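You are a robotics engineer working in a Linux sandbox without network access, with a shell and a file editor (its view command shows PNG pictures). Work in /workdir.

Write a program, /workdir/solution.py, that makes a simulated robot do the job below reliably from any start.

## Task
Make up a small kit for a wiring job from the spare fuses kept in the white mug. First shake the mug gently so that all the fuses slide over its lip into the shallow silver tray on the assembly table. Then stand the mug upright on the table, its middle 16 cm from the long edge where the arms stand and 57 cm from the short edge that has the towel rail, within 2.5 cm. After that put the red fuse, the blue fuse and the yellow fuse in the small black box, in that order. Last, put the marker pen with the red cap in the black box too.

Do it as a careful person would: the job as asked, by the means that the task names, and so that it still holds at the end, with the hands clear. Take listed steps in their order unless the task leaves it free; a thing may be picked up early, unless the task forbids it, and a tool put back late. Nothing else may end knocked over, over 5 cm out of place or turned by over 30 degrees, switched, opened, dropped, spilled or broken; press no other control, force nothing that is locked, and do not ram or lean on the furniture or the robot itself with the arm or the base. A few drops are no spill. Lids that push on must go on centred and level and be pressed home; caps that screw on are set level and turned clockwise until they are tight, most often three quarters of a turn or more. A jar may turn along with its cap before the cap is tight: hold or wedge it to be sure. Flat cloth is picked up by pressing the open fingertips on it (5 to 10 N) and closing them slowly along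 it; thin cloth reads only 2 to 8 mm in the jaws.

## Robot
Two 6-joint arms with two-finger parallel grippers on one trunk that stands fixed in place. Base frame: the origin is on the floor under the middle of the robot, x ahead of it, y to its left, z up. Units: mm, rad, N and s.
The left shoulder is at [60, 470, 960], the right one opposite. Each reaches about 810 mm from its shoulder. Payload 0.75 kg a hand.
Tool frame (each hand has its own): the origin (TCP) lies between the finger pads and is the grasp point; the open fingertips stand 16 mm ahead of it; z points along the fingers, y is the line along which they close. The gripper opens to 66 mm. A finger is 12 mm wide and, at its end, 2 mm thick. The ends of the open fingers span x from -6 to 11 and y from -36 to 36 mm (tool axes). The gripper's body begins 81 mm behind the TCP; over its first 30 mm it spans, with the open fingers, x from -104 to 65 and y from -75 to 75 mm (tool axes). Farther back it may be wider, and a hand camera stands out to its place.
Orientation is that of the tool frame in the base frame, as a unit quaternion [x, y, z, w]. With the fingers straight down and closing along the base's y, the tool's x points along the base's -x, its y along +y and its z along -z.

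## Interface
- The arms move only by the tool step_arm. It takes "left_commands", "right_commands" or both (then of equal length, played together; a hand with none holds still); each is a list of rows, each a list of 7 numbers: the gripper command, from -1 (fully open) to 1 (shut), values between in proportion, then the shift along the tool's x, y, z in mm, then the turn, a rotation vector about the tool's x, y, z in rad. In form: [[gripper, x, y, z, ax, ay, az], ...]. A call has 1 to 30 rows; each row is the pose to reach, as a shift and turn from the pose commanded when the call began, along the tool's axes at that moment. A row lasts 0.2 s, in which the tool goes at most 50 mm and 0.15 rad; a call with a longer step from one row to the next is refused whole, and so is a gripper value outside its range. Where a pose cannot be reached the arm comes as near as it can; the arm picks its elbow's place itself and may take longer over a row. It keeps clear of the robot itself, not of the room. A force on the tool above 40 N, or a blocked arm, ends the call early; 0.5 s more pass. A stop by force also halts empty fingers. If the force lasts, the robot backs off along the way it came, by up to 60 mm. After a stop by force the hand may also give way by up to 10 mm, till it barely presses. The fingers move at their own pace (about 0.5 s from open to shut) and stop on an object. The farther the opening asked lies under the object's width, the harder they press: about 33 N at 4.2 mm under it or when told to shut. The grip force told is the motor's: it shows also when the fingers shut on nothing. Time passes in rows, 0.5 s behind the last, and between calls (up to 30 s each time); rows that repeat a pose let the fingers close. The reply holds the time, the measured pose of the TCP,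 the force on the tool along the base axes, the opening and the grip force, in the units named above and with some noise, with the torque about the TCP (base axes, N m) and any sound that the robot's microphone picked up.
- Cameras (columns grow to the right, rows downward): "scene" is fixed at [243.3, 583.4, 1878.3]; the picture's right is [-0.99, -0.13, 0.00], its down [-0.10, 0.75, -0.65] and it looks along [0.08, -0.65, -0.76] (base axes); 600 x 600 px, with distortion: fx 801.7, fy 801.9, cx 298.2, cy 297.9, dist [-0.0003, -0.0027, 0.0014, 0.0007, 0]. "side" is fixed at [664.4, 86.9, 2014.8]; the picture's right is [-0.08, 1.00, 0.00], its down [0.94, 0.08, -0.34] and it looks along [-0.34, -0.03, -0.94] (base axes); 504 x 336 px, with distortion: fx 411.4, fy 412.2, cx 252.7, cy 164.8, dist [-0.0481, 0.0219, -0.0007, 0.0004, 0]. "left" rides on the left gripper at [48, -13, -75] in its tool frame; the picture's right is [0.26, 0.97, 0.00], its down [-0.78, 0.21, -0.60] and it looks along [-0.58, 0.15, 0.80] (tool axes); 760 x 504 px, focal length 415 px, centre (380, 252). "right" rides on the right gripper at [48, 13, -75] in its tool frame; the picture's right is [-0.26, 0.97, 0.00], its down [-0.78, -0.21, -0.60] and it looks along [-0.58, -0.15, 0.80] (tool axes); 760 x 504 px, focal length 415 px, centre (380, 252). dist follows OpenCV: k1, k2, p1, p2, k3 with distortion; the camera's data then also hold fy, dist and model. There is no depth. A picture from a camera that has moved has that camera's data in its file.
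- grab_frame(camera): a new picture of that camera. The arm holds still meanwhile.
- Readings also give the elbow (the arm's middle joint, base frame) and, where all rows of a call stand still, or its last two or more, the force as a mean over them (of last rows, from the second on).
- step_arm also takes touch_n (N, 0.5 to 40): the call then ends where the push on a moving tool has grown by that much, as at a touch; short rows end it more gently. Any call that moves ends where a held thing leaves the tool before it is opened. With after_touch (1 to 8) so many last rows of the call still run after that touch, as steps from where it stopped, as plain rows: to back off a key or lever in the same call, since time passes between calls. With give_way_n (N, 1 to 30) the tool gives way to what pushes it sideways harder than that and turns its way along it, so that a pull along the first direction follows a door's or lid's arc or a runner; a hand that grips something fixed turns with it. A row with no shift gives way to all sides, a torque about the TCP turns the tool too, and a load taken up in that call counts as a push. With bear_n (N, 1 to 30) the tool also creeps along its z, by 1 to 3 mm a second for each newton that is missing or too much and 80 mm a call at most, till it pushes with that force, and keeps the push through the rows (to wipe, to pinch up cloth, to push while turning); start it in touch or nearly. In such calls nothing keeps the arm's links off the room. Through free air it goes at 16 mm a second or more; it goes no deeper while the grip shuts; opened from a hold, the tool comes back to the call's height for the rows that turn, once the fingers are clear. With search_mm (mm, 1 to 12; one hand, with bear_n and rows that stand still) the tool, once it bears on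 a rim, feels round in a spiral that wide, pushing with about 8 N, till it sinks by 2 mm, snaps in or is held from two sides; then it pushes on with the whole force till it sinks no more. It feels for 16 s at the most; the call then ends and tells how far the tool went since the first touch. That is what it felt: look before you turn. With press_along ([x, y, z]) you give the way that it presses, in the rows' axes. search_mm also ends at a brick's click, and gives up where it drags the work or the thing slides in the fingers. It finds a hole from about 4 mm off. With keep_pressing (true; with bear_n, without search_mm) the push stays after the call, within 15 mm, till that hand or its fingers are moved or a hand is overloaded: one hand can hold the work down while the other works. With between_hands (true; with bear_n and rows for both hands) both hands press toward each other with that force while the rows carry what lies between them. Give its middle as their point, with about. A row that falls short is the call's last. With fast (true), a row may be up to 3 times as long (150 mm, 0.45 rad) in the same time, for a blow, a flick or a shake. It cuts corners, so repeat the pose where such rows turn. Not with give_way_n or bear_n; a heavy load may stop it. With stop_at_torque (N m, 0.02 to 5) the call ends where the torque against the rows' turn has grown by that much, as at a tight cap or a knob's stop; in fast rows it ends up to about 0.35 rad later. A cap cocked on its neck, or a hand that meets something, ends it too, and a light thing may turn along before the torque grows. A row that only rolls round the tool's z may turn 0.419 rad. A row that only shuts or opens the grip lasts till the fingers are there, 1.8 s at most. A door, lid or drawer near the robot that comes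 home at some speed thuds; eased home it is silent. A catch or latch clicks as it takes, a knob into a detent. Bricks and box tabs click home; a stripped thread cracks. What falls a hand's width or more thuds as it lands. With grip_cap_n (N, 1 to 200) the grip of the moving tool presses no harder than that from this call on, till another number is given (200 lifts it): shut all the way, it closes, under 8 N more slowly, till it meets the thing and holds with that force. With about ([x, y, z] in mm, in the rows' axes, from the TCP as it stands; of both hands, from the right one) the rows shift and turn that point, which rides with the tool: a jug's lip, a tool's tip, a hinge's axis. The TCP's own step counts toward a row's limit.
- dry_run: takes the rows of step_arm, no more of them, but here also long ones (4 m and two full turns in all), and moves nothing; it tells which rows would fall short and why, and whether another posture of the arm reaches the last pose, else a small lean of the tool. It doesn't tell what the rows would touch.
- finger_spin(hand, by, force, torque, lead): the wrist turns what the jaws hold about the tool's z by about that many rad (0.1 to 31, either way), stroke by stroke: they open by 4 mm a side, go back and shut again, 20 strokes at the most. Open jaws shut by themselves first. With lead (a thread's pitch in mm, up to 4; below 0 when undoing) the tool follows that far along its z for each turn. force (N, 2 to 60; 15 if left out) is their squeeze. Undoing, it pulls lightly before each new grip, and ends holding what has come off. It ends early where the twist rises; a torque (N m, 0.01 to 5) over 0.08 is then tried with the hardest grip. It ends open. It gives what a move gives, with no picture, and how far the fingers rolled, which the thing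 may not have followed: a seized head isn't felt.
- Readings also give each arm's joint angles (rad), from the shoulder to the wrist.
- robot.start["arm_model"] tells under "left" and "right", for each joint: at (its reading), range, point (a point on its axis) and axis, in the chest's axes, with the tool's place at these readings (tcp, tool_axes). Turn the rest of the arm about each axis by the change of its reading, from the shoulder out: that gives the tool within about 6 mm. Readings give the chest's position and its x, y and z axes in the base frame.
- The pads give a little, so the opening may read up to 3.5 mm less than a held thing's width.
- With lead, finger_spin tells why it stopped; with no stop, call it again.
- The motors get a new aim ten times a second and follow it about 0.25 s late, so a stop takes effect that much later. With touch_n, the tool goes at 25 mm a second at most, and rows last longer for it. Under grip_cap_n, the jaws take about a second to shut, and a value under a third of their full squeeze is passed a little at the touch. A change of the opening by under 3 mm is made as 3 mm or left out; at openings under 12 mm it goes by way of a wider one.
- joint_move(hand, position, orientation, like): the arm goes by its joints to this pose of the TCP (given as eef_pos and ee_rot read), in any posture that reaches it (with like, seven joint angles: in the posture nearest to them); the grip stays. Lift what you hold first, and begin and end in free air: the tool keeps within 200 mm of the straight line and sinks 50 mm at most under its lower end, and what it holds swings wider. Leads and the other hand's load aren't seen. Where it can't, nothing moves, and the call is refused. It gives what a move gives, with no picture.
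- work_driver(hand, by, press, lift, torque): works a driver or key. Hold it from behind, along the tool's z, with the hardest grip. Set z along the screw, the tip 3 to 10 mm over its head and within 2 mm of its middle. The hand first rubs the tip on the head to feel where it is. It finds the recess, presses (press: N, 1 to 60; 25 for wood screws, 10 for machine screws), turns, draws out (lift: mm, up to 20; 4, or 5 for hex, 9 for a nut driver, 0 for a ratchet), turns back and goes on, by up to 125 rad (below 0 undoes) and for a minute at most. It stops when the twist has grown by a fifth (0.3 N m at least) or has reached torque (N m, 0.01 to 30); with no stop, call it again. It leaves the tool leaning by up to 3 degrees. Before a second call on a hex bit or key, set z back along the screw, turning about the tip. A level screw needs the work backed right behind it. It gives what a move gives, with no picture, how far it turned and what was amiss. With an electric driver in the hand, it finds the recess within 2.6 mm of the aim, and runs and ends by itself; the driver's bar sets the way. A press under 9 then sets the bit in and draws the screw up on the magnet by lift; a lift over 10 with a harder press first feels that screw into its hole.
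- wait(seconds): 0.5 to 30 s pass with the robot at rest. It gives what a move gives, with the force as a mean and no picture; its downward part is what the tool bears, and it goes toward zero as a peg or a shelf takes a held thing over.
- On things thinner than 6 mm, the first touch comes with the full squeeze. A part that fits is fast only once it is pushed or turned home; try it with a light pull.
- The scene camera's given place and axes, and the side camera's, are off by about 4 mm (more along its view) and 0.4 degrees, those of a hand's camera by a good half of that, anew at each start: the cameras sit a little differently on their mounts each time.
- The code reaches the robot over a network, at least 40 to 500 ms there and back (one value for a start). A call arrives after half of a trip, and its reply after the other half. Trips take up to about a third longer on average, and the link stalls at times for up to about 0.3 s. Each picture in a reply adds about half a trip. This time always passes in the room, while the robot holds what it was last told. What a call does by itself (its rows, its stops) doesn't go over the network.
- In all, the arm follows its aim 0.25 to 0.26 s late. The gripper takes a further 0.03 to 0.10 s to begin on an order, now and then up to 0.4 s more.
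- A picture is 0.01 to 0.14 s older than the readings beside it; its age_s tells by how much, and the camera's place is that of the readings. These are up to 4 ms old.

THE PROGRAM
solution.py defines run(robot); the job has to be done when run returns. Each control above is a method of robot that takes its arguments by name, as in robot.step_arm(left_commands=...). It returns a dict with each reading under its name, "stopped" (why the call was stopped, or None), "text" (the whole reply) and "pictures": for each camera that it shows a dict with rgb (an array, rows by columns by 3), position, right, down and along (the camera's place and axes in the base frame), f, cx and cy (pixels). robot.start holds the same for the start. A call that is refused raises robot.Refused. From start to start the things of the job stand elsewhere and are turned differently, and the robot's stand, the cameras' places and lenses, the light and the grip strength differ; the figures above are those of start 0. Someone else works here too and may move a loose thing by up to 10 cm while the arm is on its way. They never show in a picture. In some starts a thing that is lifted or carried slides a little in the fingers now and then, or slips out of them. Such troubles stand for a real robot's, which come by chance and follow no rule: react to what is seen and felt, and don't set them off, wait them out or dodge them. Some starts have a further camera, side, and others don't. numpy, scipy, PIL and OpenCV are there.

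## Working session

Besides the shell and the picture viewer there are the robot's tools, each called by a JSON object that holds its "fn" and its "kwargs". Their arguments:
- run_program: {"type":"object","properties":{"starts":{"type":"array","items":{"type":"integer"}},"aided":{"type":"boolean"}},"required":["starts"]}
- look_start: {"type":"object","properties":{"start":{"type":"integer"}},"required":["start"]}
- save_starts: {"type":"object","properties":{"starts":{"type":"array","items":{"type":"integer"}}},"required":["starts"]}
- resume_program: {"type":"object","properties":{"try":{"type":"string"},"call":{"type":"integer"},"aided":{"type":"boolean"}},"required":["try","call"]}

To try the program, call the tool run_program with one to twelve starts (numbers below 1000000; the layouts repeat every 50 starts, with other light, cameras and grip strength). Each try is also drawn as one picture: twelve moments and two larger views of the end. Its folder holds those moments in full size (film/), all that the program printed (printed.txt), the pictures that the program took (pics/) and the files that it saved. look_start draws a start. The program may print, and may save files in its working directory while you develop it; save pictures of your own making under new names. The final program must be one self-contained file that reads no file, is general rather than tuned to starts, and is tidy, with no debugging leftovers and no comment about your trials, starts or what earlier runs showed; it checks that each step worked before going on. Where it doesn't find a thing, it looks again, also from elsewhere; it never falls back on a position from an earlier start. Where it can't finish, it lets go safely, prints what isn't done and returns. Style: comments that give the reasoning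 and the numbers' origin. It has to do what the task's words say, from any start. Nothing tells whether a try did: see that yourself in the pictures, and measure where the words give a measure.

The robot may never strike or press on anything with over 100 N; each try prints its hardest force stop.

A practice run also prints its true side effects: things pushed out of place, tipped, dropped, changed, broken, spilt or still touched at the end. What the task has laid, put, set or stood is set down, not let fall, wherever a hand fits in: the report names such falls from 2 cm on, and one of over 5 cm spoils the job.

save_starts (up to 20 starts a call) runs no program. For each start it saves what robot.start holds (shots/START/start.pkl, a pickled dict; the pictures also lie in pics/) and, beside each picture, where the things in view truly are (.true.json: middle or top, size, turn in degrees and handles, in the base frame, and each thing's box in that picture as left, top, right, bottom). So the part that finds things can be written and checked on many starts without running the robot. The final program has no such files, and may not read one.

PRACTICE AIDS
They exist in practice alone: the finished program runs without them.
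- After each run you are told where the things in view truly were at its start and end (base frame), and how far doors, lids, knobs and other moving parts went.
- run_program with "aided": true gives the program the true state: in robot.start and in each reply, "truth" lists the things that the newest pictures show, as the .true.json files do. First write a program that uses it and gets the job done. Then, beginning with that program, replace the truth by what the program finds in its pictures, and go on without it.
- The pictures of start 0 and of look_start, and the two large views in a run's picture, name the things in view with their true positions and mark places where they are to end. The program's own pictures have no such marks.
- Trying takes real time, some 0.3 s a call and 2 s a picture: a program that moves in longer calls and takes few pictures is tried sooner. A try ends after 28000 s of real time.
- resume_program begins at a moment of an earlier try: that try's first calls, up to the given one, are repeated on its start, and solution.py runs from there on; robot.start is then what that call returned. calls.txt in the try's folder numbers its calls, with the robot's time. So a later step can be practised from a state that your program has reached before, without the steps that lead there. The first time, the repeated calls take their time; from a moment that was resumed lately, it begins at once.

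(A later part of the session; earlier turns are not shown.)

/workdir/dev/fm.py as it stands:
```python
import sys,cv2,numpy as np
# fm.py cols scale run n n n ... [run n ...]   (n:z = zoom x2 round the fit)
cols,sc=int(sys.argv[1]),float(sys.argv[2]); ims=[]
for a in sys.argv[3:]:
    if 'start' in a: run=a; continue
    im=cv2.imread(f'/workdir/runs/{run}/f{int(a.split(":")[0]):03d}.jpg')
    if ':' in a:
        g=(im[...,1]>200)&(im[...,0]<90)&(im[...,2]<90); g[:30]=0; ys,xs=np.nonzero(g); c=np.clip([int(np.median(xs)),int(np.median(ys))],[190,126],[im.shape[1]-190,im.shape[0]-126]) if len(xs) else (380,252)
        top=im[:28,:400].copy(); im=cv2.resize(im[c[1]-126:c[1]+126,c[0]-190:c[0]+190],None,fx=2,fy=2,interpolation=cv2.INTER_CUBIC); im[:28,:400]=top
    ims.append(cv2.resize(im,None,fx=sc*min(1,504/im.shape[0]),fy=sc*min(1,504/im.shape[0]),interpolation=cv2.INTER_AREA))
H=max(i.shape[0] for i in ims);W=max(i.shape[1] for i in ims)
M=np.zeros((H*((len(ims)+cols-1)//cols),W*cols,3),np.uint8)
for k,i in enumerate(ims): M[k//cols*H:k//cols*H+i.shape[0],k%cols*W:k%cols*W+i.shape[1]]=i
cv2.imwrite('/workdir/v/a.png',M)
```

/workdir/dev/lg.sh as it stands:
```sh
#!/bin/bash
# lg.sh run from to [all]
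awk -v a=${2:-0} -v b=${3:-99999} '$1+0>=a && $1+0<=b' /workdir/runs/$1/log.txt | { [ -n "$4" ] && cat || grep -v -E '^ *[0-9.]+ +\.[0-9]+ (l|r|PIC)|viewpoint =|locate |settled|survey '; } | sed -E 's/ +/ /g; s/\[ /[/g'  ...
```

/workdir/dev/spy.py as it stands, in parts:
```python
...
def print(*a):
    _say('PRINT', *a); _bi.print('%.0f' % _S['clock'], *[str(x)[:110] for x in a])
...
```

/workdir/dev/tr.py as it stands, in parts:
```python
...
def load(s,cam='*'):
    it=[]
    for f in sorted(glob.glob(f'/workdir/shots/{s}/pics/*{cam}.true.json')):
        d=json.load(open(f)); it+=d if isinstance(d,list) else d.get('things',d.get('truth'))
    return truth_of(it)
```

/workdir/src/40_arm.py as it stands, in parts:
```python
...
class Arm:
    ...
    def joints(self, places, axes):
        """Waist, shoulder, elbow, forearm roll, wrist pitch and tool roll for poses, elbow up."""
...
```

View /workdir/v/a.png

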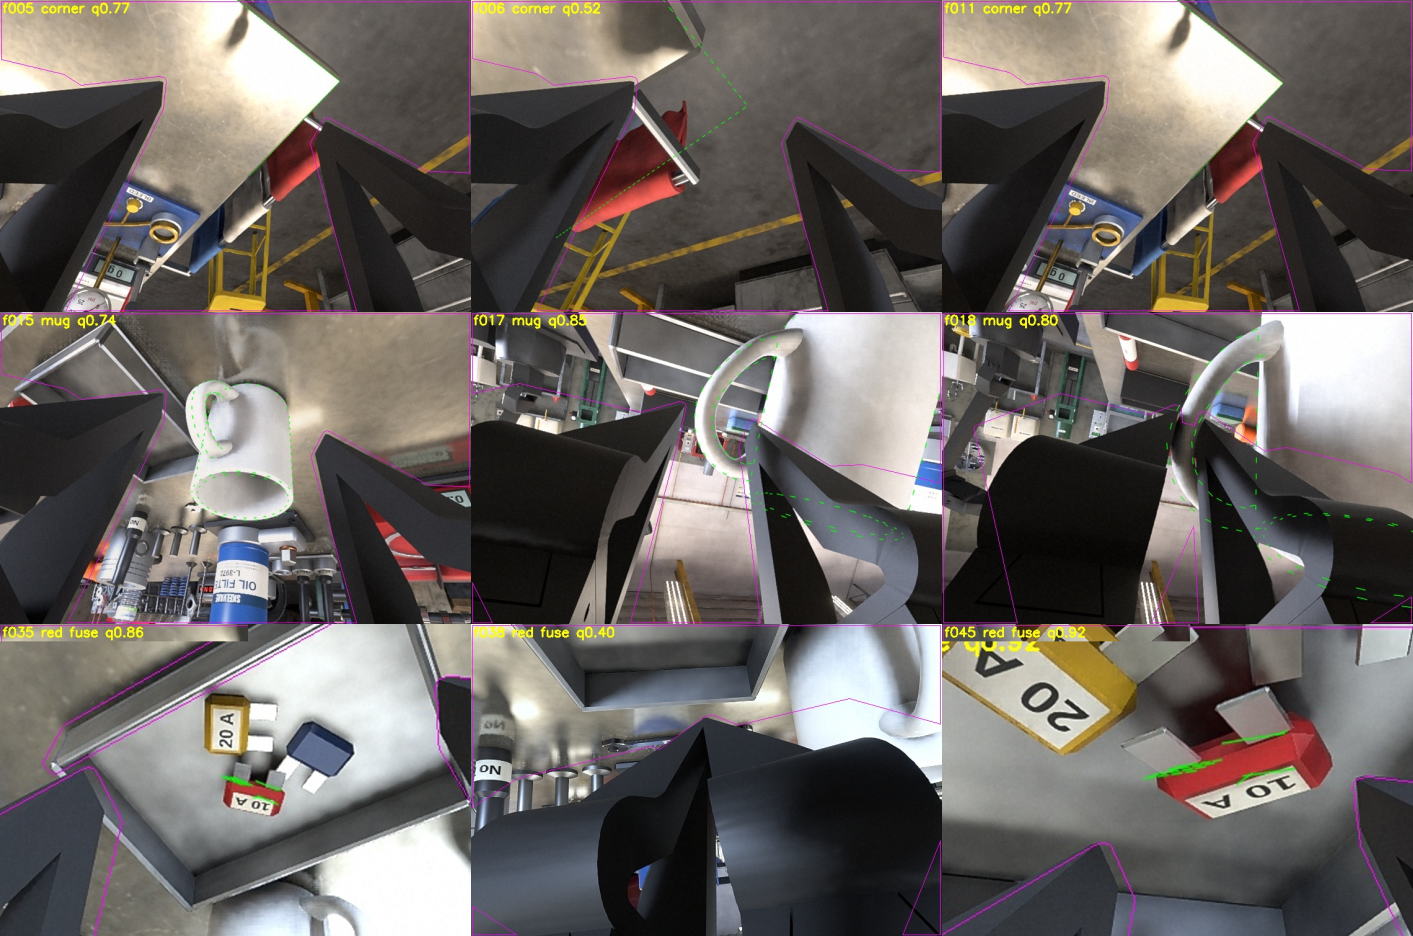

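```bash
cd /workdir; W=170 dev/lg.sh 014_start2 519 550 all | grep -v -E "grasp|fuses"; echo; W=170 dev/lg.sh 014_start2 578 610 all | grep -v -E "grasp|fuses"; echo;  W=170 dev/lg.sh 014_start2 739 766 all | grep -v -E "grasp|fuses"; python dev/fm.py 3 0.62 014_start2 85 92 108
```

```text
 522.9 .217 r 6 [357.2 -3.9 1008.1] F [16. 22. 6.] w 65.9 0.1 
 524.8 .218 r 4 [357.1 -4.1 1007.9] F [13. 20. 5.] w 45.0 0.0 
 524.8 settled [2. -0.2 0.5] 0.4 [[8, 41, 9, -8, 3, 11], [-1, -5, -2, -13, 2, 4]]
 524.8 .219 PIC right
 524.8 #84 refine blue fuse [353.5 10.6 926.9] h 177 tilt [-8.1 0.7] q 0.89 seen 0.97 ERR [-0.8 0.6 -0.2] yaw -4.6 ttilt 180 0.5s
 529.1 .220 r 10 [354.6 4.3 965.3] F [3. 2. 7.] w 45.0 0.1 
 531.0 .221 r 5 [351.8 4.4 967.1] F [7. 9. -4.] w 45.0 0.1 
 532.4 .222 r 2 [354. 3. 971.] F [10. 14. -1.] w 45.0 0.0 
 533.7 .223 r 2 [354. 2.9 972. ] F [2. 5. -4.] w 45.0 0.0 
 535.5 .224 r 4 [353.4 5.6 971.4] F [-2. -4. 2.] w 45.0 0.1 
 535.5 settled [0.2 1.3 1.7] 0.6 [[7, 44, 9, -8, 4, 3], [2, 0, -5, -15, 2, -1]]
 535.5 .225 PIC right
 535.5 #85 refine blue fuse [354. 9.9 926.8] h 177 tilt [-8.8 0.6] q 0.87 seen 1.00 ERR [-0.3 -0. -0.3] yaw -5.4 ttilt 180 0.5s
 538.2 .226 r 2 [353.1 4.3 968.6] F [-2. -1. 2.] w 45.0 0.1 
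 538.2 settled [-0.6 0.7 -1. ] 0.5 [[8, 44, 9, -8, 4, 3], [2, 0, -9, -15, 5, 6]]
 538.2 steer = [353.9 8.8 940. ] [] 
 539.9 .227 r 4 [355.8 4.5 959.8] F [2. 3. 5.] w 45.0 0.0 
 541.5 .228 r 3 [355.4 5.9 955.9] F [3. 4. 6.] w 45.0 0.0 
 543.4 .229 r 5 [356.8 7. 949.1] F [5. 6. 13.] w 44.6 0.0 
 544.7 .230 r 2 [357.1 7.4 948.8] F [5. 3. 14.] w 44.6 0.1 
 544.7 press = 10.8 | off [3.1 -1.8 10.7]
 549.3 .231 r 6 [352.9 10.7 949.8] F [2. 4. 12.] w 0.0 1.9 
 549.3 PRINT Setback: the fingers missed the blue fuse
 549.3 recover 

 578.0 .242 r 5 [368.9 -11.5 1002.1] F [12. 14. 0.] w 45.0 0.1 
 578.0 settled [2.6 -0.6 -1.8] 0.6 [[8, 52, 9, -11, 12, 3], [0, 0, -17, -15, 5, -2]]
 578.0 .243 PIC right
 578.0 #91 refine blue fuse [363.9 -2.4 926.8] h 160 tilt [-3.5 3.9] q 0.93 seen 1.00 ERR [-1.1 -0. -0.8] yaw -3.7 ttilt 180 0.4s
 582.3 .244 r 10 [364.2 -4.9 964.8] F [3. 4. 6.] w 45.0 0.0 
 584.2 .245 r 5 [361.3 -4.2 968.9] F [14. 19. 3.] w 45.0 0.1 
 585.9 .246 r 4 [366.5 -2.7 971. ] F [-7. -10. -2.] w 45.0 0.0 
 587.7 .247 r 4 [363.2 -3.1 966.2] F [18. 24. 4.] w 45.0 0.1 
 589.0 .248 r 2 [362.7 -2.7 969.8] F [5. 7. -3.] w 45.0 0.0 
 589.0 settled [-0.7 1.1 1. ] 0.2 [[4, 49, -5, -11, 6, 2], [0, 13, -11, -15, 12, -1]]
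 589.0 .249 PIC right
 589.0 #92 refine blue fuse [363.8 -3.4 927.7] h 160 tilt [-3.2 4.5] q 0.91 seen 1.00 ERR [-1.2 -1. 0.2] yaw -4.2 ttilt 180 0.5s
 591.7 .250 r 2 [362.1 -3.5 971.1] F [13. 18. 2.] w 45.0 0.0 
 593.1 .251 r 2 [362.1 -4.6 971.4] F [16. 24. 4.] w 45.0 0.1 
 594.8 .252 r 4 [364.2 -5.3 971.5] F [-10. -12. -2.] w 45.0 0.2 
 596.1 .253 r 2 [363.6 -5.3 969. ] F [-14. -21. -6.] w 45.0 0.1 
 596.1 settled [0.3 -0.4 -0.7] 0.2 [[6, 46, 0, -8, 10, 0], [0, 8, -14, -16, 7, 2]]
 596.1 steer = [364.2 -2.4 939.9] [] 
 597.9 .254 r 4 [364.4 -4.6 961.1] F [5. 6. 6.] w 45.0 0.1 
 599.4 .255 r 3 [364.8 -4.3 954.5] F [3. 5. 6.] w 45.0 0.1 
 601.1 .256 r 4 [365.4 -3.3 948.4] F [6. 9. 13.] w 45.0 0.1 
 602.9 .257 r 4 [366.2 -2. 948.1] F [9. 11. 19.] w 44.6 0.0 
 604.8 .258 r 5 [366.4 -0.8 948.6] F [-14. -20. -1.] w 45.0 0.2 
 604.8 press = 10.5 | off [2.1 1.4 10.7]
 607.7 .259 r 6 [365.9 0.4 948.8] F [0. -3. 6.] w 28.1 13.9 
 609.6 .260 r 12 [365.3 0.9 950.3] F [5. 8. 4.] w 0.0 18.7 stopped in row 3 (right hand): the held thing left the tool; the commanded pose is now the measured one 
 609.6 PRINT Setback: the right arm was stopped: stopped in row 3 (right hand): the held thing left the tool; the commanded pose is now the measured one
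 609.6 recover 

 739.1 .321 r 2 [366.3 -5.5 967.4] F [-3. -4. -9.] w 45.0 0.1 
 739.1 settled [0.1 -0.9 -0.7] 0.3 [[2, 22, 5, 4, 2, -3], [-2, -16, -4, 0, 1, -6]]
 739.1 .322 PIC right
 739.1 #108 refine blue fuse [367.2 -4. 926.9] h 161 tilt [-5.2 2.2] q 0.91 seen 0.99 ERR [-0.7 -0.6 -0.5] yaw -4.5 ttilt 180 0.4s
 741.8 .323 r 2 [367.1 -4.6 972.2] F [-3. -4. -8.] w 45.0 0.1 
 743.7 .324 r 5 [367.6 -4.6 967.5] F [4. 5. 7.] w 45.0 0.1 
 745.0 .325 r 2 [366.7 -6. 964.7] F [-14. -22. -6.] w 45.0 0.0 
 746.8 .326 r 4 [367. -5. 966.] F [8. 10. -2.] w 45.0 0.0 
 748.1 .327 r 2 [366.4 -5.1 969.3] F [2. 3. -7.] w 45.0 0.1 
 748.1 settled [-0.3 0.3 0.5] 0.3 [[2, 31, 0, 5, 3, 1], [-2, -16, -3, -1, 3, 0]]
 748.1 steer = [367.6 -3. 939. ] [] 
 749.6 .328 r 3 [367. -3.7 967.9] F [16. 21. 4.] w 45.0 0.1 
 751.9 .329 r 7 [367.1 -3. 961.5] F [-4. -6. -1.] w 45.0 0.0 
 754.5 .330 r 8 [367.4 -3.2 958.1] F [16. 23. 4.] w 45.0 0.0 
 757.2 .331 r 9 [367. -5.1 946.6] F [-14. -21. -6.] w 45.0 0.1 
 759.5 .332 r 7 [366.8 -3.7 949.6] F [15. 24. 3.] w 45.0 0.0 
 762.1 .333 r 8 [366.5 -4.8 942.8] F [-12. -16. -2.] w 45.0 0.0 
 763.8 .334 r 4 [368. -3.1 941.5] F [-7. -10. 7.] w 45.0 0.0 
 765.1 .335 r 2 [368.1 -2.9 941.5] F [-10. -16. 2.] w 45.4 1.0 
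 765.1 press = 4.5 | off [0.5 -0.1 4.5]
```

View /workdir/v/a.png

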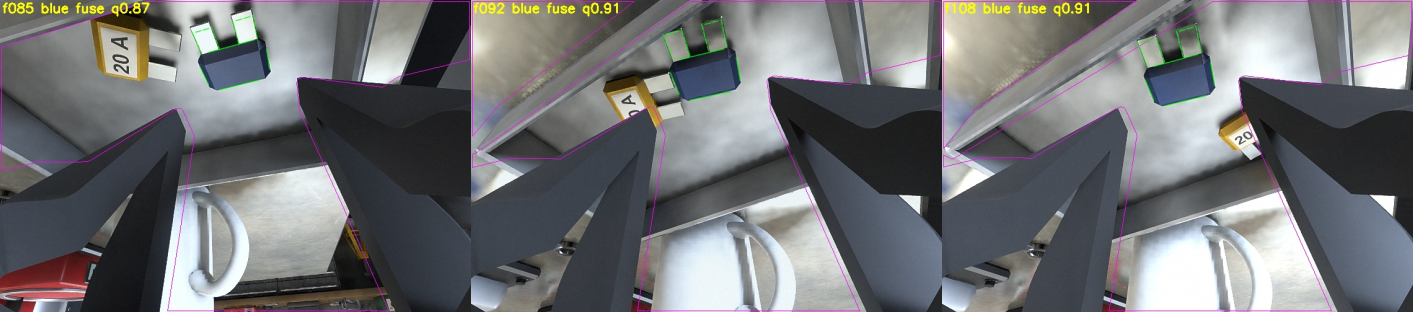

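```bash
cd /workdir; ls runs/012_start2; sed -n 1,200p runs/012_start2/solution.py | tail -45; head -c 5000 runs/012_start2/log.txt; head -5 runs/014_start2/calls.txt | cut -c1-300
```

```text
calls.txt
film
film.png
joints.pkl
log.txt
pics
printed.txt
solution.py
            P = [s.fk(q0+(q1-q0)*k/n) for k in range(n+1)]
            if all(np.linalg.norm(a[0]-b[0]) < 40 and np.linalg.norm(rv(a[1].T@b[1])) < 0.12 for a, b in zip(P, P[1:])): break
        return s.path(P[1:], **kw)
    def by(s, d, **kw): return s.line(s.aim[0]+d, **kw)
    def settle(s, p, n=2):
        for k in range(n):
            e = p-s.pose()[0]
            if np.linalg.norm(e) < 1.5: break
            s.by(e, tag='fix')
    def grip(s, w, n=4, **kw):
        s.g = float(np.clip(1-w/33, -1, 1)); return s.path([s.aim], 'grip', n, **kw)
    def look(s, tag, cam=None):
        cam = cam or s.h
        r = s.robot.grab_frame(camera=cam); p = dict(r['pictures'][cam]); p['png'] = cv2.imencode('.png', p.pop('rgb'))[1]
        LOG.append(dict(tag=tag, cam=cam, pic=p, truth=r['truth'], hand=s.h, read={k: v for k, v in s.r.items() if k not in ('pictures', 'truth')}))
        for o in r['truth']:
            n = o['name'] if o['name'] != 'parts tray' else ('tray' if o['size'][2] < 40 else 'box')
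            if n in ('mug', 'tray', 'box', 'marker pen', 'assembly table'):
                if n in T and 'centre' in o and n in ('tray', 'box') and np.abs(np.subtract(T[n]['centre'], o['centre'])).max() > 4: say('   MOVED', n, T[n]['centre'], o['centre'], T[n]['yaw'], o['yaw'])
                T[n] = o
        T['fuses'] = [o for o in r['truth'] if o['name'] == 'fuse']
        say('   look', tag, 'mug', T['mug']['centre'], T['mug']['yaw'], T['mug']['tilt'], 'pen', T['marker pen']['centre'], T['marker pen']['yaw'], [(o['centre'], o['yaw'], o['tilt']) for o in T['fuses']]) if len(T) >= 6 else None
    def touch(s, z):
        s.by([0, 0, -10], step=3, hold=0, tag='pre')
        return s.line([*s.aim[0][:2], z], step=3, touch_n=5, tag='touch')
    def lean(s, p, azim=None, top=88):
        for pitch in range(top, 30, -3):
            az = np.degrees(np.arctan2(p[1]-s.S[1], p[0]-s.S[0])) if azim is None else azim
            R = tool_R(az, pitch)
            if s.ok(p, R) and s.ok(p+50*UP, R): return R

def run(robot):
    A = Arm(robot, 'right'); rng=np.random.default_rng(1); D=[]
    def rec(tag): D.append((tag,A.r['clock'],A.ik(*A.aim),A.ik(*A.pose()),np.array(A.r['right_contact_force']),A.pose()[0]-A.aim[0],A.r['stopped'],A.r['right_joint angles']))
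    for r,pitch in ((330,90),(450,88),(520,75),(600,60)):
        az=-25; c=np.array([60,-470,0.])+r*flat(np.radians(az))+[0,0,1090]
        R=tool_R(az+10,pitch)
        A.swing(c,R); rec('swing')
        for dz in (-30,-15,-10,-5,-3,3,5,10,30):
            A.by([0,0,dz],step=6); rec('z%d'%dz)
        A.path([A.aim],hold=10); rec('wait')
        for k in range(7):
            d=rng.normal(size=3)*rng.choice([2,5,12]); w=rng.normal(size=3)*rng.choice([0.01,0.04])
            A.line(c+d-[0,0,15],R@rot(w),step=6); rec('rand')
    pickle.dump(D,open('joints.pkl','wb'))
r          t    2.0 at [ 359.3 -607.  1089.1] lag [ 0.2  2.5 -0.9] F [-10.3   6.7  -8.7] w 65.9 0.0  
r          t    4.1 at [ 360.9 -608.6 1060.1] lag [1.8 0.9 0.1] F [ 8.  -1.4  6.6] w 65.9 0.0  
r          t    5.9 at [ 360.1 -608.8 1045.6] lag [1.  0.7 0.6] F [ 7.5 -2.2  6. ] w 65.9 0.0  
r          t    7.4 at [ 359.6 -609.  1036.5] lag [0.5 0.5 1.5] F [ 5.8 -2.2  6.2] w 65.9 0.1  
r          t    8.7 at [ 359.4 -608.7 1031.6] lag [0.3 0.8 1.6] F [ 4.9 -1.   5.7] w 65.9 0.1  
r          t   10.0 at [ 359.2 -608.8 1028.7] lag [0.1 0.7 1.7] F [ 4.4 -2.9  5.9] w 65.9 0.0  
r          t   11.4 at [ 358.7 -608.6 1028.5] lag [-0.4  0.9 -1.5] F [-2.1  1.8 -1.9] w 65.9 0.0  
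r          t   12.7 at [ 357.3 -608.6 1030.8] lag [-1.8  0.9 -4.2] F [-7.3  5.9 -8.9] w 65.9 0.0  
r          t   14.2 at [ 356.9 -608.2 1039.1] lag [-2.2  1.3 -5.9] F [-6.3  2.9 -7.8] w 65.9 0.1  
r          t   16.4 at [ 358.3 -609.1 1071. ] lag [-0.8  0.4 -4. ] F [-6.8  2.3 -8.5] w 65.9 0.1  
r          t   19.5 at [ 358.8 -609.2 1071.9] lag [-0.3  0.3 -3.1] F [-5.3  1.2 -6. ] w 65.9 0.0  
r          t   21.0 at [ 360.9 -599.8 1077.2] lag [-2.3 -0.2 -1.8] F [-9.4  2.5 -8.9] w 65.9 0.1  
r          t   22.6 at [ 367.9 -605.6 1076.5] lag [ 1.8 -0.5 -2. ] F [ 7.9 -2.6  6.2] w 65.9 0.1  
r          t   24.1 at [ 360.9 -607.9 1074.3] lag [ 4.2 -1.4 -0.9] F [ 9.3 -2.5  3. ] w 65.9 0.1  
r          t   25.8 at [ 357.8 -595.2 1077.5] lag [ 2.  -1.3 -9.6] F [ 1.8  0.1 -8.3] w 65.9 0.1  
r          t   27.6 at [ 358.  -608.4 1085.1] lag [-2.1 -0.  -0.5] F [-12.4   4.9  -9.1] w 65.9 0.1  
r          t   29.5 at [ 365.3 -612.3 1060.8] lag [ 2.9 -0.3 -6. ] F [13.6 -5.9  6.5] w 65.9 0.1  
r          t   31.2 at [ 359.5 -619.9 1064. ] lag [ 1.3  0.9 -9.8] F [ 1.2  1.  -8.1] w 65.9 0.0  
r          t   33.1 at [ 466.5 -662.  1088. ] lag [-1.3 -1.8 -2. ] F [-17.5   7.7 -11.1] w 65.9 0.0  
r          t   35.3 at [ 469.7 -662.5 1054.9] lag [ 1.9 -2.3 -5.1] F [12.8 -5.6  8.5] w 65.9 0.0  
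r          t   37.0 at [ 469.7 -662.2 1037.9] lag [ 1.9 -2.  -7.1] F [15.3 -8.2  6.6] w 65.9 0.3  
r          t   38.5 at [ 469.3 -661.8 1026.3] lag [ 1.5 -1.6 -8.7] F [16.3 -7.6  5.6] w 65.9 0.1  
r          t   39.9 at [ 469.3 -661.6 1022.1] lag [ 1.5 -1.4 -7.9] F [16.  -8.1  5.9] w 65.9 0.1  
r          t   41.2 at [ 469.1 -661.7 1018.8] lag [ 1.3 -1.5 -8.2] F [16.1 -8.5  5.4] w 65.9 0.0  
r          t   42.5 at [ 468.6 -661.4 1018.9] lag [  0.8  -1.2 -11.1] F [ 2.6 -2.3 -4. ] w 65.9 0.0  
r          t   43.8 at [ 467.9 -660.7 1021.9] lag [  0.1  -0.5 -13.1] F [-5.9  2.6 -8.8] w 65.9 0.1  
r          t   45.4 at [ 467.1 -660.4 1031.1] lag [ -0.7  -0.2 -13.9] F [-4.7  1.4 -8.8] w 65.9 0.0  
r          t   47.5 at [ 468.4 -661.  1071.3] lag [ 0.6 -0.8 -3.7] F [-14.5   6.4 -10.3] w 65.9 0.1  
r          t   50.6 at [ 468.7 -661.1 1071.9] lag [ 0.9 -0.9 -3.1] F [-10.9   6.   -7.7] w 65.9 0.1  
r          t   52.2 at [ 471.5 -658.8 1070.5] lag [-0.8 -0.2 -0.4] F [-20.1   8.7 -10.3] w 65.9 0.1  
r          t   53.5 at [ 475.4 -661.4 1059.4] lag [ 3.  -1.1 -9.4] F [18.3 -8.9  7.7] w 65.9 0.1  
r          t   55.4 at [ 458.2 -657.2 1058.9] lag [  3.6   0.6 -10.5] F [18.8 -7.7  6.5] w 65.9 0.1  
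r          t   57.4 at [ 471.8 -662.6 1070.4] lag [-2.2 -0.9 -0.5] F [-19.5   7.8 -10.9] w 65.9 0.1  
r          t   58.9 at [ 468.8 -661.1 1061.7] lag [  3.9  -0.7 -12.4] F [20.4 -8.8  7.7] w 65.9 0.0  
r          t   60.2 at [ 468.4 -660.5 1069.4] lag [-1.2 -1.7 -4.3] F [-15.3   5.7 -10.3] w 65.9 0.1  
r          t   61.5 at [ 469.3 -659.9 1071.7] lag [ 0.2  0.8 -2. ] F [-2.   2.5 -0.3] w 65.9 0.0  
r          t   63.1 at [ 531.3 -688.1 1088.1] lag [ 0.   1.7 -1.9] F [-20.6  10.8 -10.2] w 65.9 0.0  
r          t   65.2 at [ 535.  -690.6 1046.2] lag [  3.7  -0.8 -13.8] F [20.2 -9.4  7.9] w 65.9 0.1  
r          t   66.9 at [ 535.5 -691.  1029.6] lag [  4.2  -1.2 -15.4] F [ 21.4 -10.1   7.1] w 65.9 0.1  
r          t   68.5 at [ 534.1 -690.4 1017.7] lag [  2.8  -0.6 -17.3] F [ 21.7 -11.2   5.1] w 65.9 0.2  
r          t   69.8 at [ 534.  -690.2 1012.8] lag [  2.7  -0.4 -17.2] F [ 20.7 -11.1   6. ] w 65.9 0.1  
r          t   71.1 at [ 533.2 -689.8 1009.8] lag [  1.9  -0.  -17.2] F [ 21.1 -10.5   6.1] w 65.9 0.0  
r          t   72.5 at [ 532.2 -689.2 1010.1] lag [  0.9   0.6 -19.9] F [ 0.5 -0.5 -6.7] w 65.9 0.1  
r          t   73.8 at [ 532.  -689.3 1015.4] lag [  0.7   0.5 -19.6] F [-3.5  2.3 -8.5] w 65.9 0.0  
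r          t   75.3 at [ 532.4 -689.3 1029.2] lag [  1.1   0.5 -15.8] F [-5.5  2.9 -8.7] w 65.9 0.0  
r          t   77.5 at [ 532.  -688.9 1068.3] lag [ 0.7  0.9 -6.7] F [-14.3   8.2 -11.4] w 65.9 0.1  
r          t   80.6 at [ 532.2 -689.3 1068.9] lag [ 0.9  0.5 -6.1] F [-10.9   5.3  -7.2] w 65.9 0.0  
r          t   82.5 at [ 518.6 -685.  1052.6] lag [  4.4   0.8 -14.6] F [ 21.8 -10.2   7.5] w 65.9 0.0  
r          t   84.4 at [ 531.8 -691.  1070. ] lag [-0.2  0.5 -2. ] F [-20.4   9.8 -10.6] w 65.9 0.1  
r          t   85.8 at [ 530.5 -689.  1070.6] lag [-0.4 -0.9 -4.5] F [-1 0.3 s grab_frame
2 1.4 s grab_frame
3 2.3 s grab_frame
4 7.1 s step_arm
5 7.5 s grab_frame
```

```bash
cd /workdir; python - <<'E'
import pickle,numpy as np
np.set_printoptions(precision=0,suppress=True,linewidth=200)
for run in ('012_start2','012_start6'):
    D=pickle.load(open(f'runs/{run}/joints.pkl','rb'))
    prev=None
    for k,(tag,t,aim,at,F,lag,st,ja) in enumerate(D):
        aim=aim.copy();at=at.copy(); aim[2]-=aim[1]; at[2]-=at[1]
        if prev is not None and (k>=36 and run=='012_start2' or k>=54):
            print('%5s'%tag,'q %.2f %.2f'%(at[1],at[2]),' '.join('%4.0f/%4.0f:%4.0f |'%(1000*(aim-prev[0])[j],1000*(at-prev[1])[j],1000*(at-aim)[j]) for j in range(6)))
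        prev=aim,at
    print()
E
```

```text
swing q 0.63 0.69   -7/  -6:   2 |  116/ 119:   7 | -214/-221:  -6 |   21/  23:   2 | -128/-119:  12 |   -4/  -6:  -0 |
 z-30 q 0.63 0.83    0/  -2:   0 |  -27/   1:  35 |  145/ 138: -14 |    0/   2:   3 | -118/-121:   8 |   -6/ -11:  -5 |
 z-15 q 0.63 0.88    0/   0:   1 |   -7/  -0:  41 |   61/  55: -19 |    0/  -1:   2 |  -54/ -51:  11 |   -3/   2:  -1 |
 z-10 q 0.63 0.93    0/  -2:  -1 |   -3/  -6:  38 |   37/  48:  -9 |    0/   4:   5 |  -35/ -39:   7 |   -2/  -6:  -5 |
  z-5 q 0.62 0.95    0/   1:   0 |   -1/  -3:  36 |   18/  21:  -5 |    0/  -1:   4 |  -17/ -21:   3 |   -1/   2:  -2 |
  z-3 q 0.62 0.97    0/   0:   0 |   -0/  -3:  33 |   10/  16:  -0 |    0/   0:   4 |  -10/ -12:   1 |   -1/  -1:  -3 |
   z3 q 0.62 0.96    0/   0:   0 |    0/   0:  33 |  -10/  -2:   8 |   -0/  -0:   4 |   10/   8:  -1 |    1/   1:  -3 |
   z5 q 0.62 0.95    0/  -0:  -0 |    1/  -1:  32 |  -18/ -17:   9 |   -0/  -0:   4 |   17/  17:  -1 |    1/   1:  -3 |
  z10 q 0.61 0.91    0/  -0:  -0 |    3/  -4:  25 |  -37/ -39:   8 |   -0/   1:   5 |   35/  34:  -1 |    2/  -2:  -7 |
  z30 q 0.62 0.78    0/   1:   1 |   18/   2:   9 | -129/-131:   5 |   -1/  -2:   4 |  111/ 112:   0 |    6/  12:  -1 |
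 wait q 0.62 0.78    0/  -1:  -0 |    0/   0:  10 |    0/  -2:   3 |    0/   1:   4 |    0/   0:   0 |    0/  -1:  -1 |
 rand q 0.58 0.87   -9/  -5:   3 |  -56/ -32:  34 |  110/  99:  -8 |    3/   3:   5 |  -26/ -21:   5 |   37/  30:  -8 |
 rand q 0.61 0.79    5/   0:  -1 |   54/  24:   4 |  -96/ -88:  -0 |    1/   1:   5 |    7/   7:   5 |  -40/ -29:   3 |
 rand q 0.61 0.78    4/   2:  -3 |    3/  -1:   0 |  -17/  -2:  14 |    3/   0:   3 |   26/  11: -10 |   -7/ -10:   1 |
 rand q 0.62 0.77   22/  20:  -5 |   14/  13:  -1 |    0/ -11:   3 |  -22/ -15:  10 |    3/  16:   3 |   22/  19:  -3 |
 rand q 0.57 0.91  -24/ -19:  -1 |  -88/ -50:  37 |  149/ 134: -11 |   19/  18:   8 |  -78/ -72:   9 |  -22/ -23:  -4 |
 rand q 0.62 0.77  -14/ -13:   1 |   85/  48:   0 | -152/-135:   6 |   38/  32:   2 |   70/  61:  -0 |  -54/ -49:   1 |
 rand q 0.55 0.91   46/  39:  -6 | -113/ -71:  42 |  166/ 139: -21 |  -66/ -58:  10 |  -84/ -72:  12 |   84/  74:  -9 |
swing q 0.78 0.52  -45/ -39:  -0 |  268/ 226:   0 | -423/-388:  15 |   82/  76:   5 |  -79/ -90:   1 |  -35/ -28:  -2 |
 z-30 q 0.78 0.66    0/  -1:  -1 |  -38/   2:  41 |  168/ 134: -20 |    4/   7:   7 | -129/-117:  14 |  -15/ -15:  -2 |
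 z-15 q 0.77 0.72    0/  -0:  -2 |  -10/  -2:  48 |   67/  65: -21 |    3/   2:   7 |  -57/ -54:  16 |   -7/  -8:  -3 |
 z-10 q 0.77 0.76    0/   0:  -2 |   -4/  -1:  50 |   40/  34: -27 |    2/   2:   7 |  -36/ -32:  20 |   -5/  -4:  -2 |
  z-5 q 0.77 0.77    0/   1:  -1 |   -1/  -3:  49 |   19/  17: -29 |    1/  -1:   4 |  -17/ -18:  20 |   -2/   1:   1 |
  z-3 q 0.77 0.79    0/  -0:  -1 |   -1/  -2:  48 |   11/  17: -23 |    1/   3:   7 |  -10/ -12:  18 |   -1/  -5:  -3 |
   z3 q 0.77 0.79    0/   0:  -1 |    1/  -1:  46 |  -11/   1: -11 |   -1/  -1:   6 |   10/   2:  10 |    1/   1:  -3 |
   z5 q 0.77 0.79    0/   0:  -1 |    1/  -2:  43 |  -19/  -6:   1 |   -1/  -0:   7 |   17/  13:   5 |    2/   1:  -4 |
  z10 q 0.77 0.74    0/  -0:  -1 |    4/   0:  39 |  -40/ -43:  -2 |   -2/   1:  10 |   36/  37:   6 |    5/   3:  -6 |
  z30 q 0.77 0.59    0/  -1:  -2 |   25/   0:  15 | -143/-156: -15 |   -5/  -4:  10 |  118/ 127:  15 |   14/  16:  -4 |
 wait q 0.77 0.59    0/   0:  -1 |    0/  -0:  14 |    0/  -0: -15 |    0/  -1:   9 |    0/  -2:  14 |    0/   0:  -3 |
 rand q 0.77 0.62    1/   1:  -2 |   -9/   2:  26 |   39/  29: -25 |    9/  -0:  -0 |  -39/ -36:  17 |  -14/  -9:   1 |
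 rand q 0.76 0.66    3/   3:  -2 |  -22/  -7:  40 |   33/  47: -12 |   12/  13:   1 |    2/  -8:   7 |   15/  19:   4 |
 rand q 0.87 0.37   -4/   1:   3 |  141/ 105:   4 | -302/-294:  -4 |  -66/ -60:   7 |  228/ 227:   6 |   26/  20:  -2 |
 rand q 0.78 0.60   -4/  -1:   5 | -122/ -81:  45 |  250/ 236: -18 |   47/  38:  -2 | -198/-191:  13 |  -49/ -35:  12 |
 rand q 0.81 0.55    6/   0:  -0 |   66/  26:   4 |  -69/ -52:  -1 |  -18/ -14:   1 |    2/  -4:   7 |   29/  20:   2 |
 rand q 0.78 0.60   -5/  -5:  -0 |  -64/ -28:  41 |   57/  47: -11 |   48/  54:   7 |   16/  15:   6 |  -82/ -85:  -2 |
 rand q 0.79 0.53  -10/ -10:  -0 |   37/   5:   9 |  -77/ -74:  -8 |    1/  -0:   7 |   37/  39:   8 |   42/  38:  -5 |

swing q 0.78 0.52  -45/ -38:   2 |  268/ 233:   3 | -423/-408:   5 |   82/  73:  -0 |  -79/ -83:   4 |  -35/ -22:   5 |
 z-30 q 0.79 0.66    0/  -0:   2 |  -38/   7:  49 |  168/ 147: -16 |    4/   6:   1 | -129/-122:  12 |  -15/ -13:   7 |
 z-15 q 0.77 0.73    0/   0:   2 |  -10/ -13:  45 |   67/  70: -13 |    3/   2:   1 |  -57/ -57:  12 |   -7/  -7:   8 |
 z-10 q 0.77 0.77    0/  -1:   2 |   -4/  -4:  45 |   40/  41: -11 |    2/   2:   1 |  -36/ -38:  10 |   -5/  -5:   7 |
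  z-5 q 0.77 0.79    0/  -1:   1 |   -1/   1:  48 |   19/  13: -17 |    1/   1:   1 |  -17/ -14:  13 |   -2/  -2:   7 |
  z-3 q 0.77 0.80    0/   0:   2 |   -1/  -3:  45 |   11/  18: -10 |    1/   1:   1 |  -10/ -15:   8 |   -1/  -1:   7 |
   z3 q 0.77 0.80    0/  -1:   1 |    1/  -1:  44 |  -11/  -0:   1 |   -1/   1:   4 |   10/   4:   2 |    1/  -1:   4 |
   z5 q 0.76 0.79    0/  -0:   1 |    1/  -2:  40 |  -19/ -11:   9 |   -1/   1:   6 |   17/  15:   0 |    2/  -1:   1 |
  z10 q 0.76 0.76    0/   1:   1 |    4/  -3:  33 |  -40/ -34:  14 |   -2/  -2:   5 |   36/  33:  -3 |    5/   3:  -0 |
  z30 q 0.75 0.61    0/  -1:   0 |   25/  -9:  -0 | -143/-153:   4 |   -5/  -2:   8 |  118/ 125:   5 |   14/  12:  -2 |
 wait q 0.75 0.61    0/  -1:  -0 |    0/  -0:  -0 |    0/  -0:   4 |    0/   1:   9 |    0/  -2:   3 |    0/  -1:  -3 |
 rand q 0.76 0.64    1/   0:  -1 |   -9/   5:  14 |   39/  30:  -5 |    9/   3:   3 |  -39/ -37:   5 |  -14/ -10:   0 |
 rand q 0.76 0.67    3/   0:  -4 |  -22/   2:  37 |   33/  37:  -2 |   12/   9:  -0 |    2/   1:   4 |   15/  13:  -2 |
 rand q 0.86 0.38   -4/  -2:  -1 |  141/ 103:  -0 | -302/-292:   8 |  -66/ -55:  11 |  228/ 223:  -2 |   26/  22:  -6 |
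 rand q 0.79 0.60   -4/  -1:   2 | -122/ -68:  53 |  250/ 216: -26 |   47/  34:  -2 | -198/-176:  20 |  -49/ -32:  11 |
 rand q 0.81 0.56    6/   1:  -3 |   66/  13:  -0 |  -69/ -37:   6 |  -18/ -10:   6 |    2/ -11:   6 |   29/  11:  -7 |
 rand q 0.79 0.59   -5/  -2:   1 |  -64/ -13:  51 |   57/  32: -20 |   48/  45:   4 |   16/  18:   8 |  -82/ -69:   6 |
 rand q 0.78 0.53  -10/  -7:   4 |   37/ -11:   3 |  -77/ -58:  -1 |    1/  -1:   2 |   37/  34:   5 |   42/  37:   0 |
```

```bash
cd /workdir; python - <<'E'
import pickle,numpy as np
np.set_printoptions(precision=0,suppress=True,linewidth=200)
for run in ('012_start2','012_start6'):
    D=pickle.load(open(f'runs/{run}/joints.pkl','rb'))
    A=np.array([d[2] for d in D]);Q=np.array([d[3] for d in D]);J=np.array([d[7] for d in D])[:,[0,1,3,4,5,6]]
    A[:,2]-=A[:,1];Q[:,2]-=Q[:,1]
    for g in range(4):
        s=slice(18*g,18*g+18); off=(Q[s]-J[s]); sg=np.sign([np.corrcoef(Q[s,j],J[s,j])[0,1] for j in range(6)]); off=Q[s]-J[s]*sg
        Jc=J[s]*sg+off.mean(0); tr=(Jc-A[s])*1000; d=np.diff(Jc,axis=0)*1000
        print(run,'sh %.2f el %.2f'%tuple(Q[s].mean(0)[1:3]),'noise',1000*off.std(0),' | '.join('%3.0f/%3.0f'%(np.mean(tr[1:][d[:,j]<-6,j]) if (d[:,j]<-6).any() else np.nan,np.mean(tr[1:][d[:,j]>6,j]) if (d[:,j]>6).any() else np.nan) for j in range(6)))
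print(np.round(J[:11],3).tolist())
E
```

```text
012_start2 sh 0.11 el 1.48 noise [1. 1. 1. 1. 1. 1.]   1/ -5 |  20/ -5 |  11/ -6 |   7/  1 |   3/ -2 |  -1/ -6
012_start2 sh 0.51 el 0.98 noise [1. 1. 1. 1. 1. 1.]   2/nan |  31/ -1 |   7/ -9 |   6/  2 |   6/ -2 |   1/ -4
012_start2 sh 0.61 el 0.86 noise [1. 1. 1. 1. 1. 1.]   1/ -6 |  38/  1 |   5/-11 |  11/  4 |   7/ -1 |  -1/ -5
012_start2 sh 0.78 el 0.65 noise [1. 1. 2. 1. 2. 1.]  -1/nan |  42/  6 |  -6/-20 |   5/  2 |  15/  9 |   2/ -2
012_start6 sh 0.11 el 1.48 noise [1. 1. 1. 1. 1. 1.]   0/ -4 |  30/ -6 |   9/-10 |   7/  4 |   9/ -2 |  -0/ -7
012_start6 sh 0.52 el 0.98 noise [1. 1. 1. 1. 1. 1.]   1/ -2 |  37/ -5 |   7/-12 |   7/  2 |   9/ -1 |   3/ -4
012_start6 sh 0.61 el 0.86 noise [1. 1. 1. 1. 1. 1.]   0/ -3 |  33/  7 |   1/-11 |   8/  3 |   9/  3 |   5/ -6
012_start6 sh 0.78 el 0.66 noise [1. 1. 1. 1. 1. 1.]   4/nan |  30/ 17 |   6/-13 |   8/  1 |  11/  2 |   6/ -3
[[-0.436, -0.101, 1.588, 0.0, 1.665, -0.173], [-0.436, -0.099, 1.676, 0.0, 1.562, -0.173], [-0.436, -0.098, 1.721, 0.0, 1.515, -0.173], [-0.436, -0.098, 1.751, 0.0, 1.484, -0.173], [-0.436, -0.098, 1.766, 0.0, 1.466, -0.173], [-0.436, -0.098, 1.778, 0.0, 1.454, -0.173], [-0.436, -0.098, 1.778, 0.002, 1.456, -0.173], [-0.436, -0.098, 1.772, 0.005, 1.473, -0.175], [-0.438, -0.098, 1.742, 0.005, 1.504, -0.176], [-0.44, -0.098, 1.641, 0.005, 1.606, -0.176], [-0.44, -0.098, 1.637, 0.005, 1.606, -0.176]]
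```

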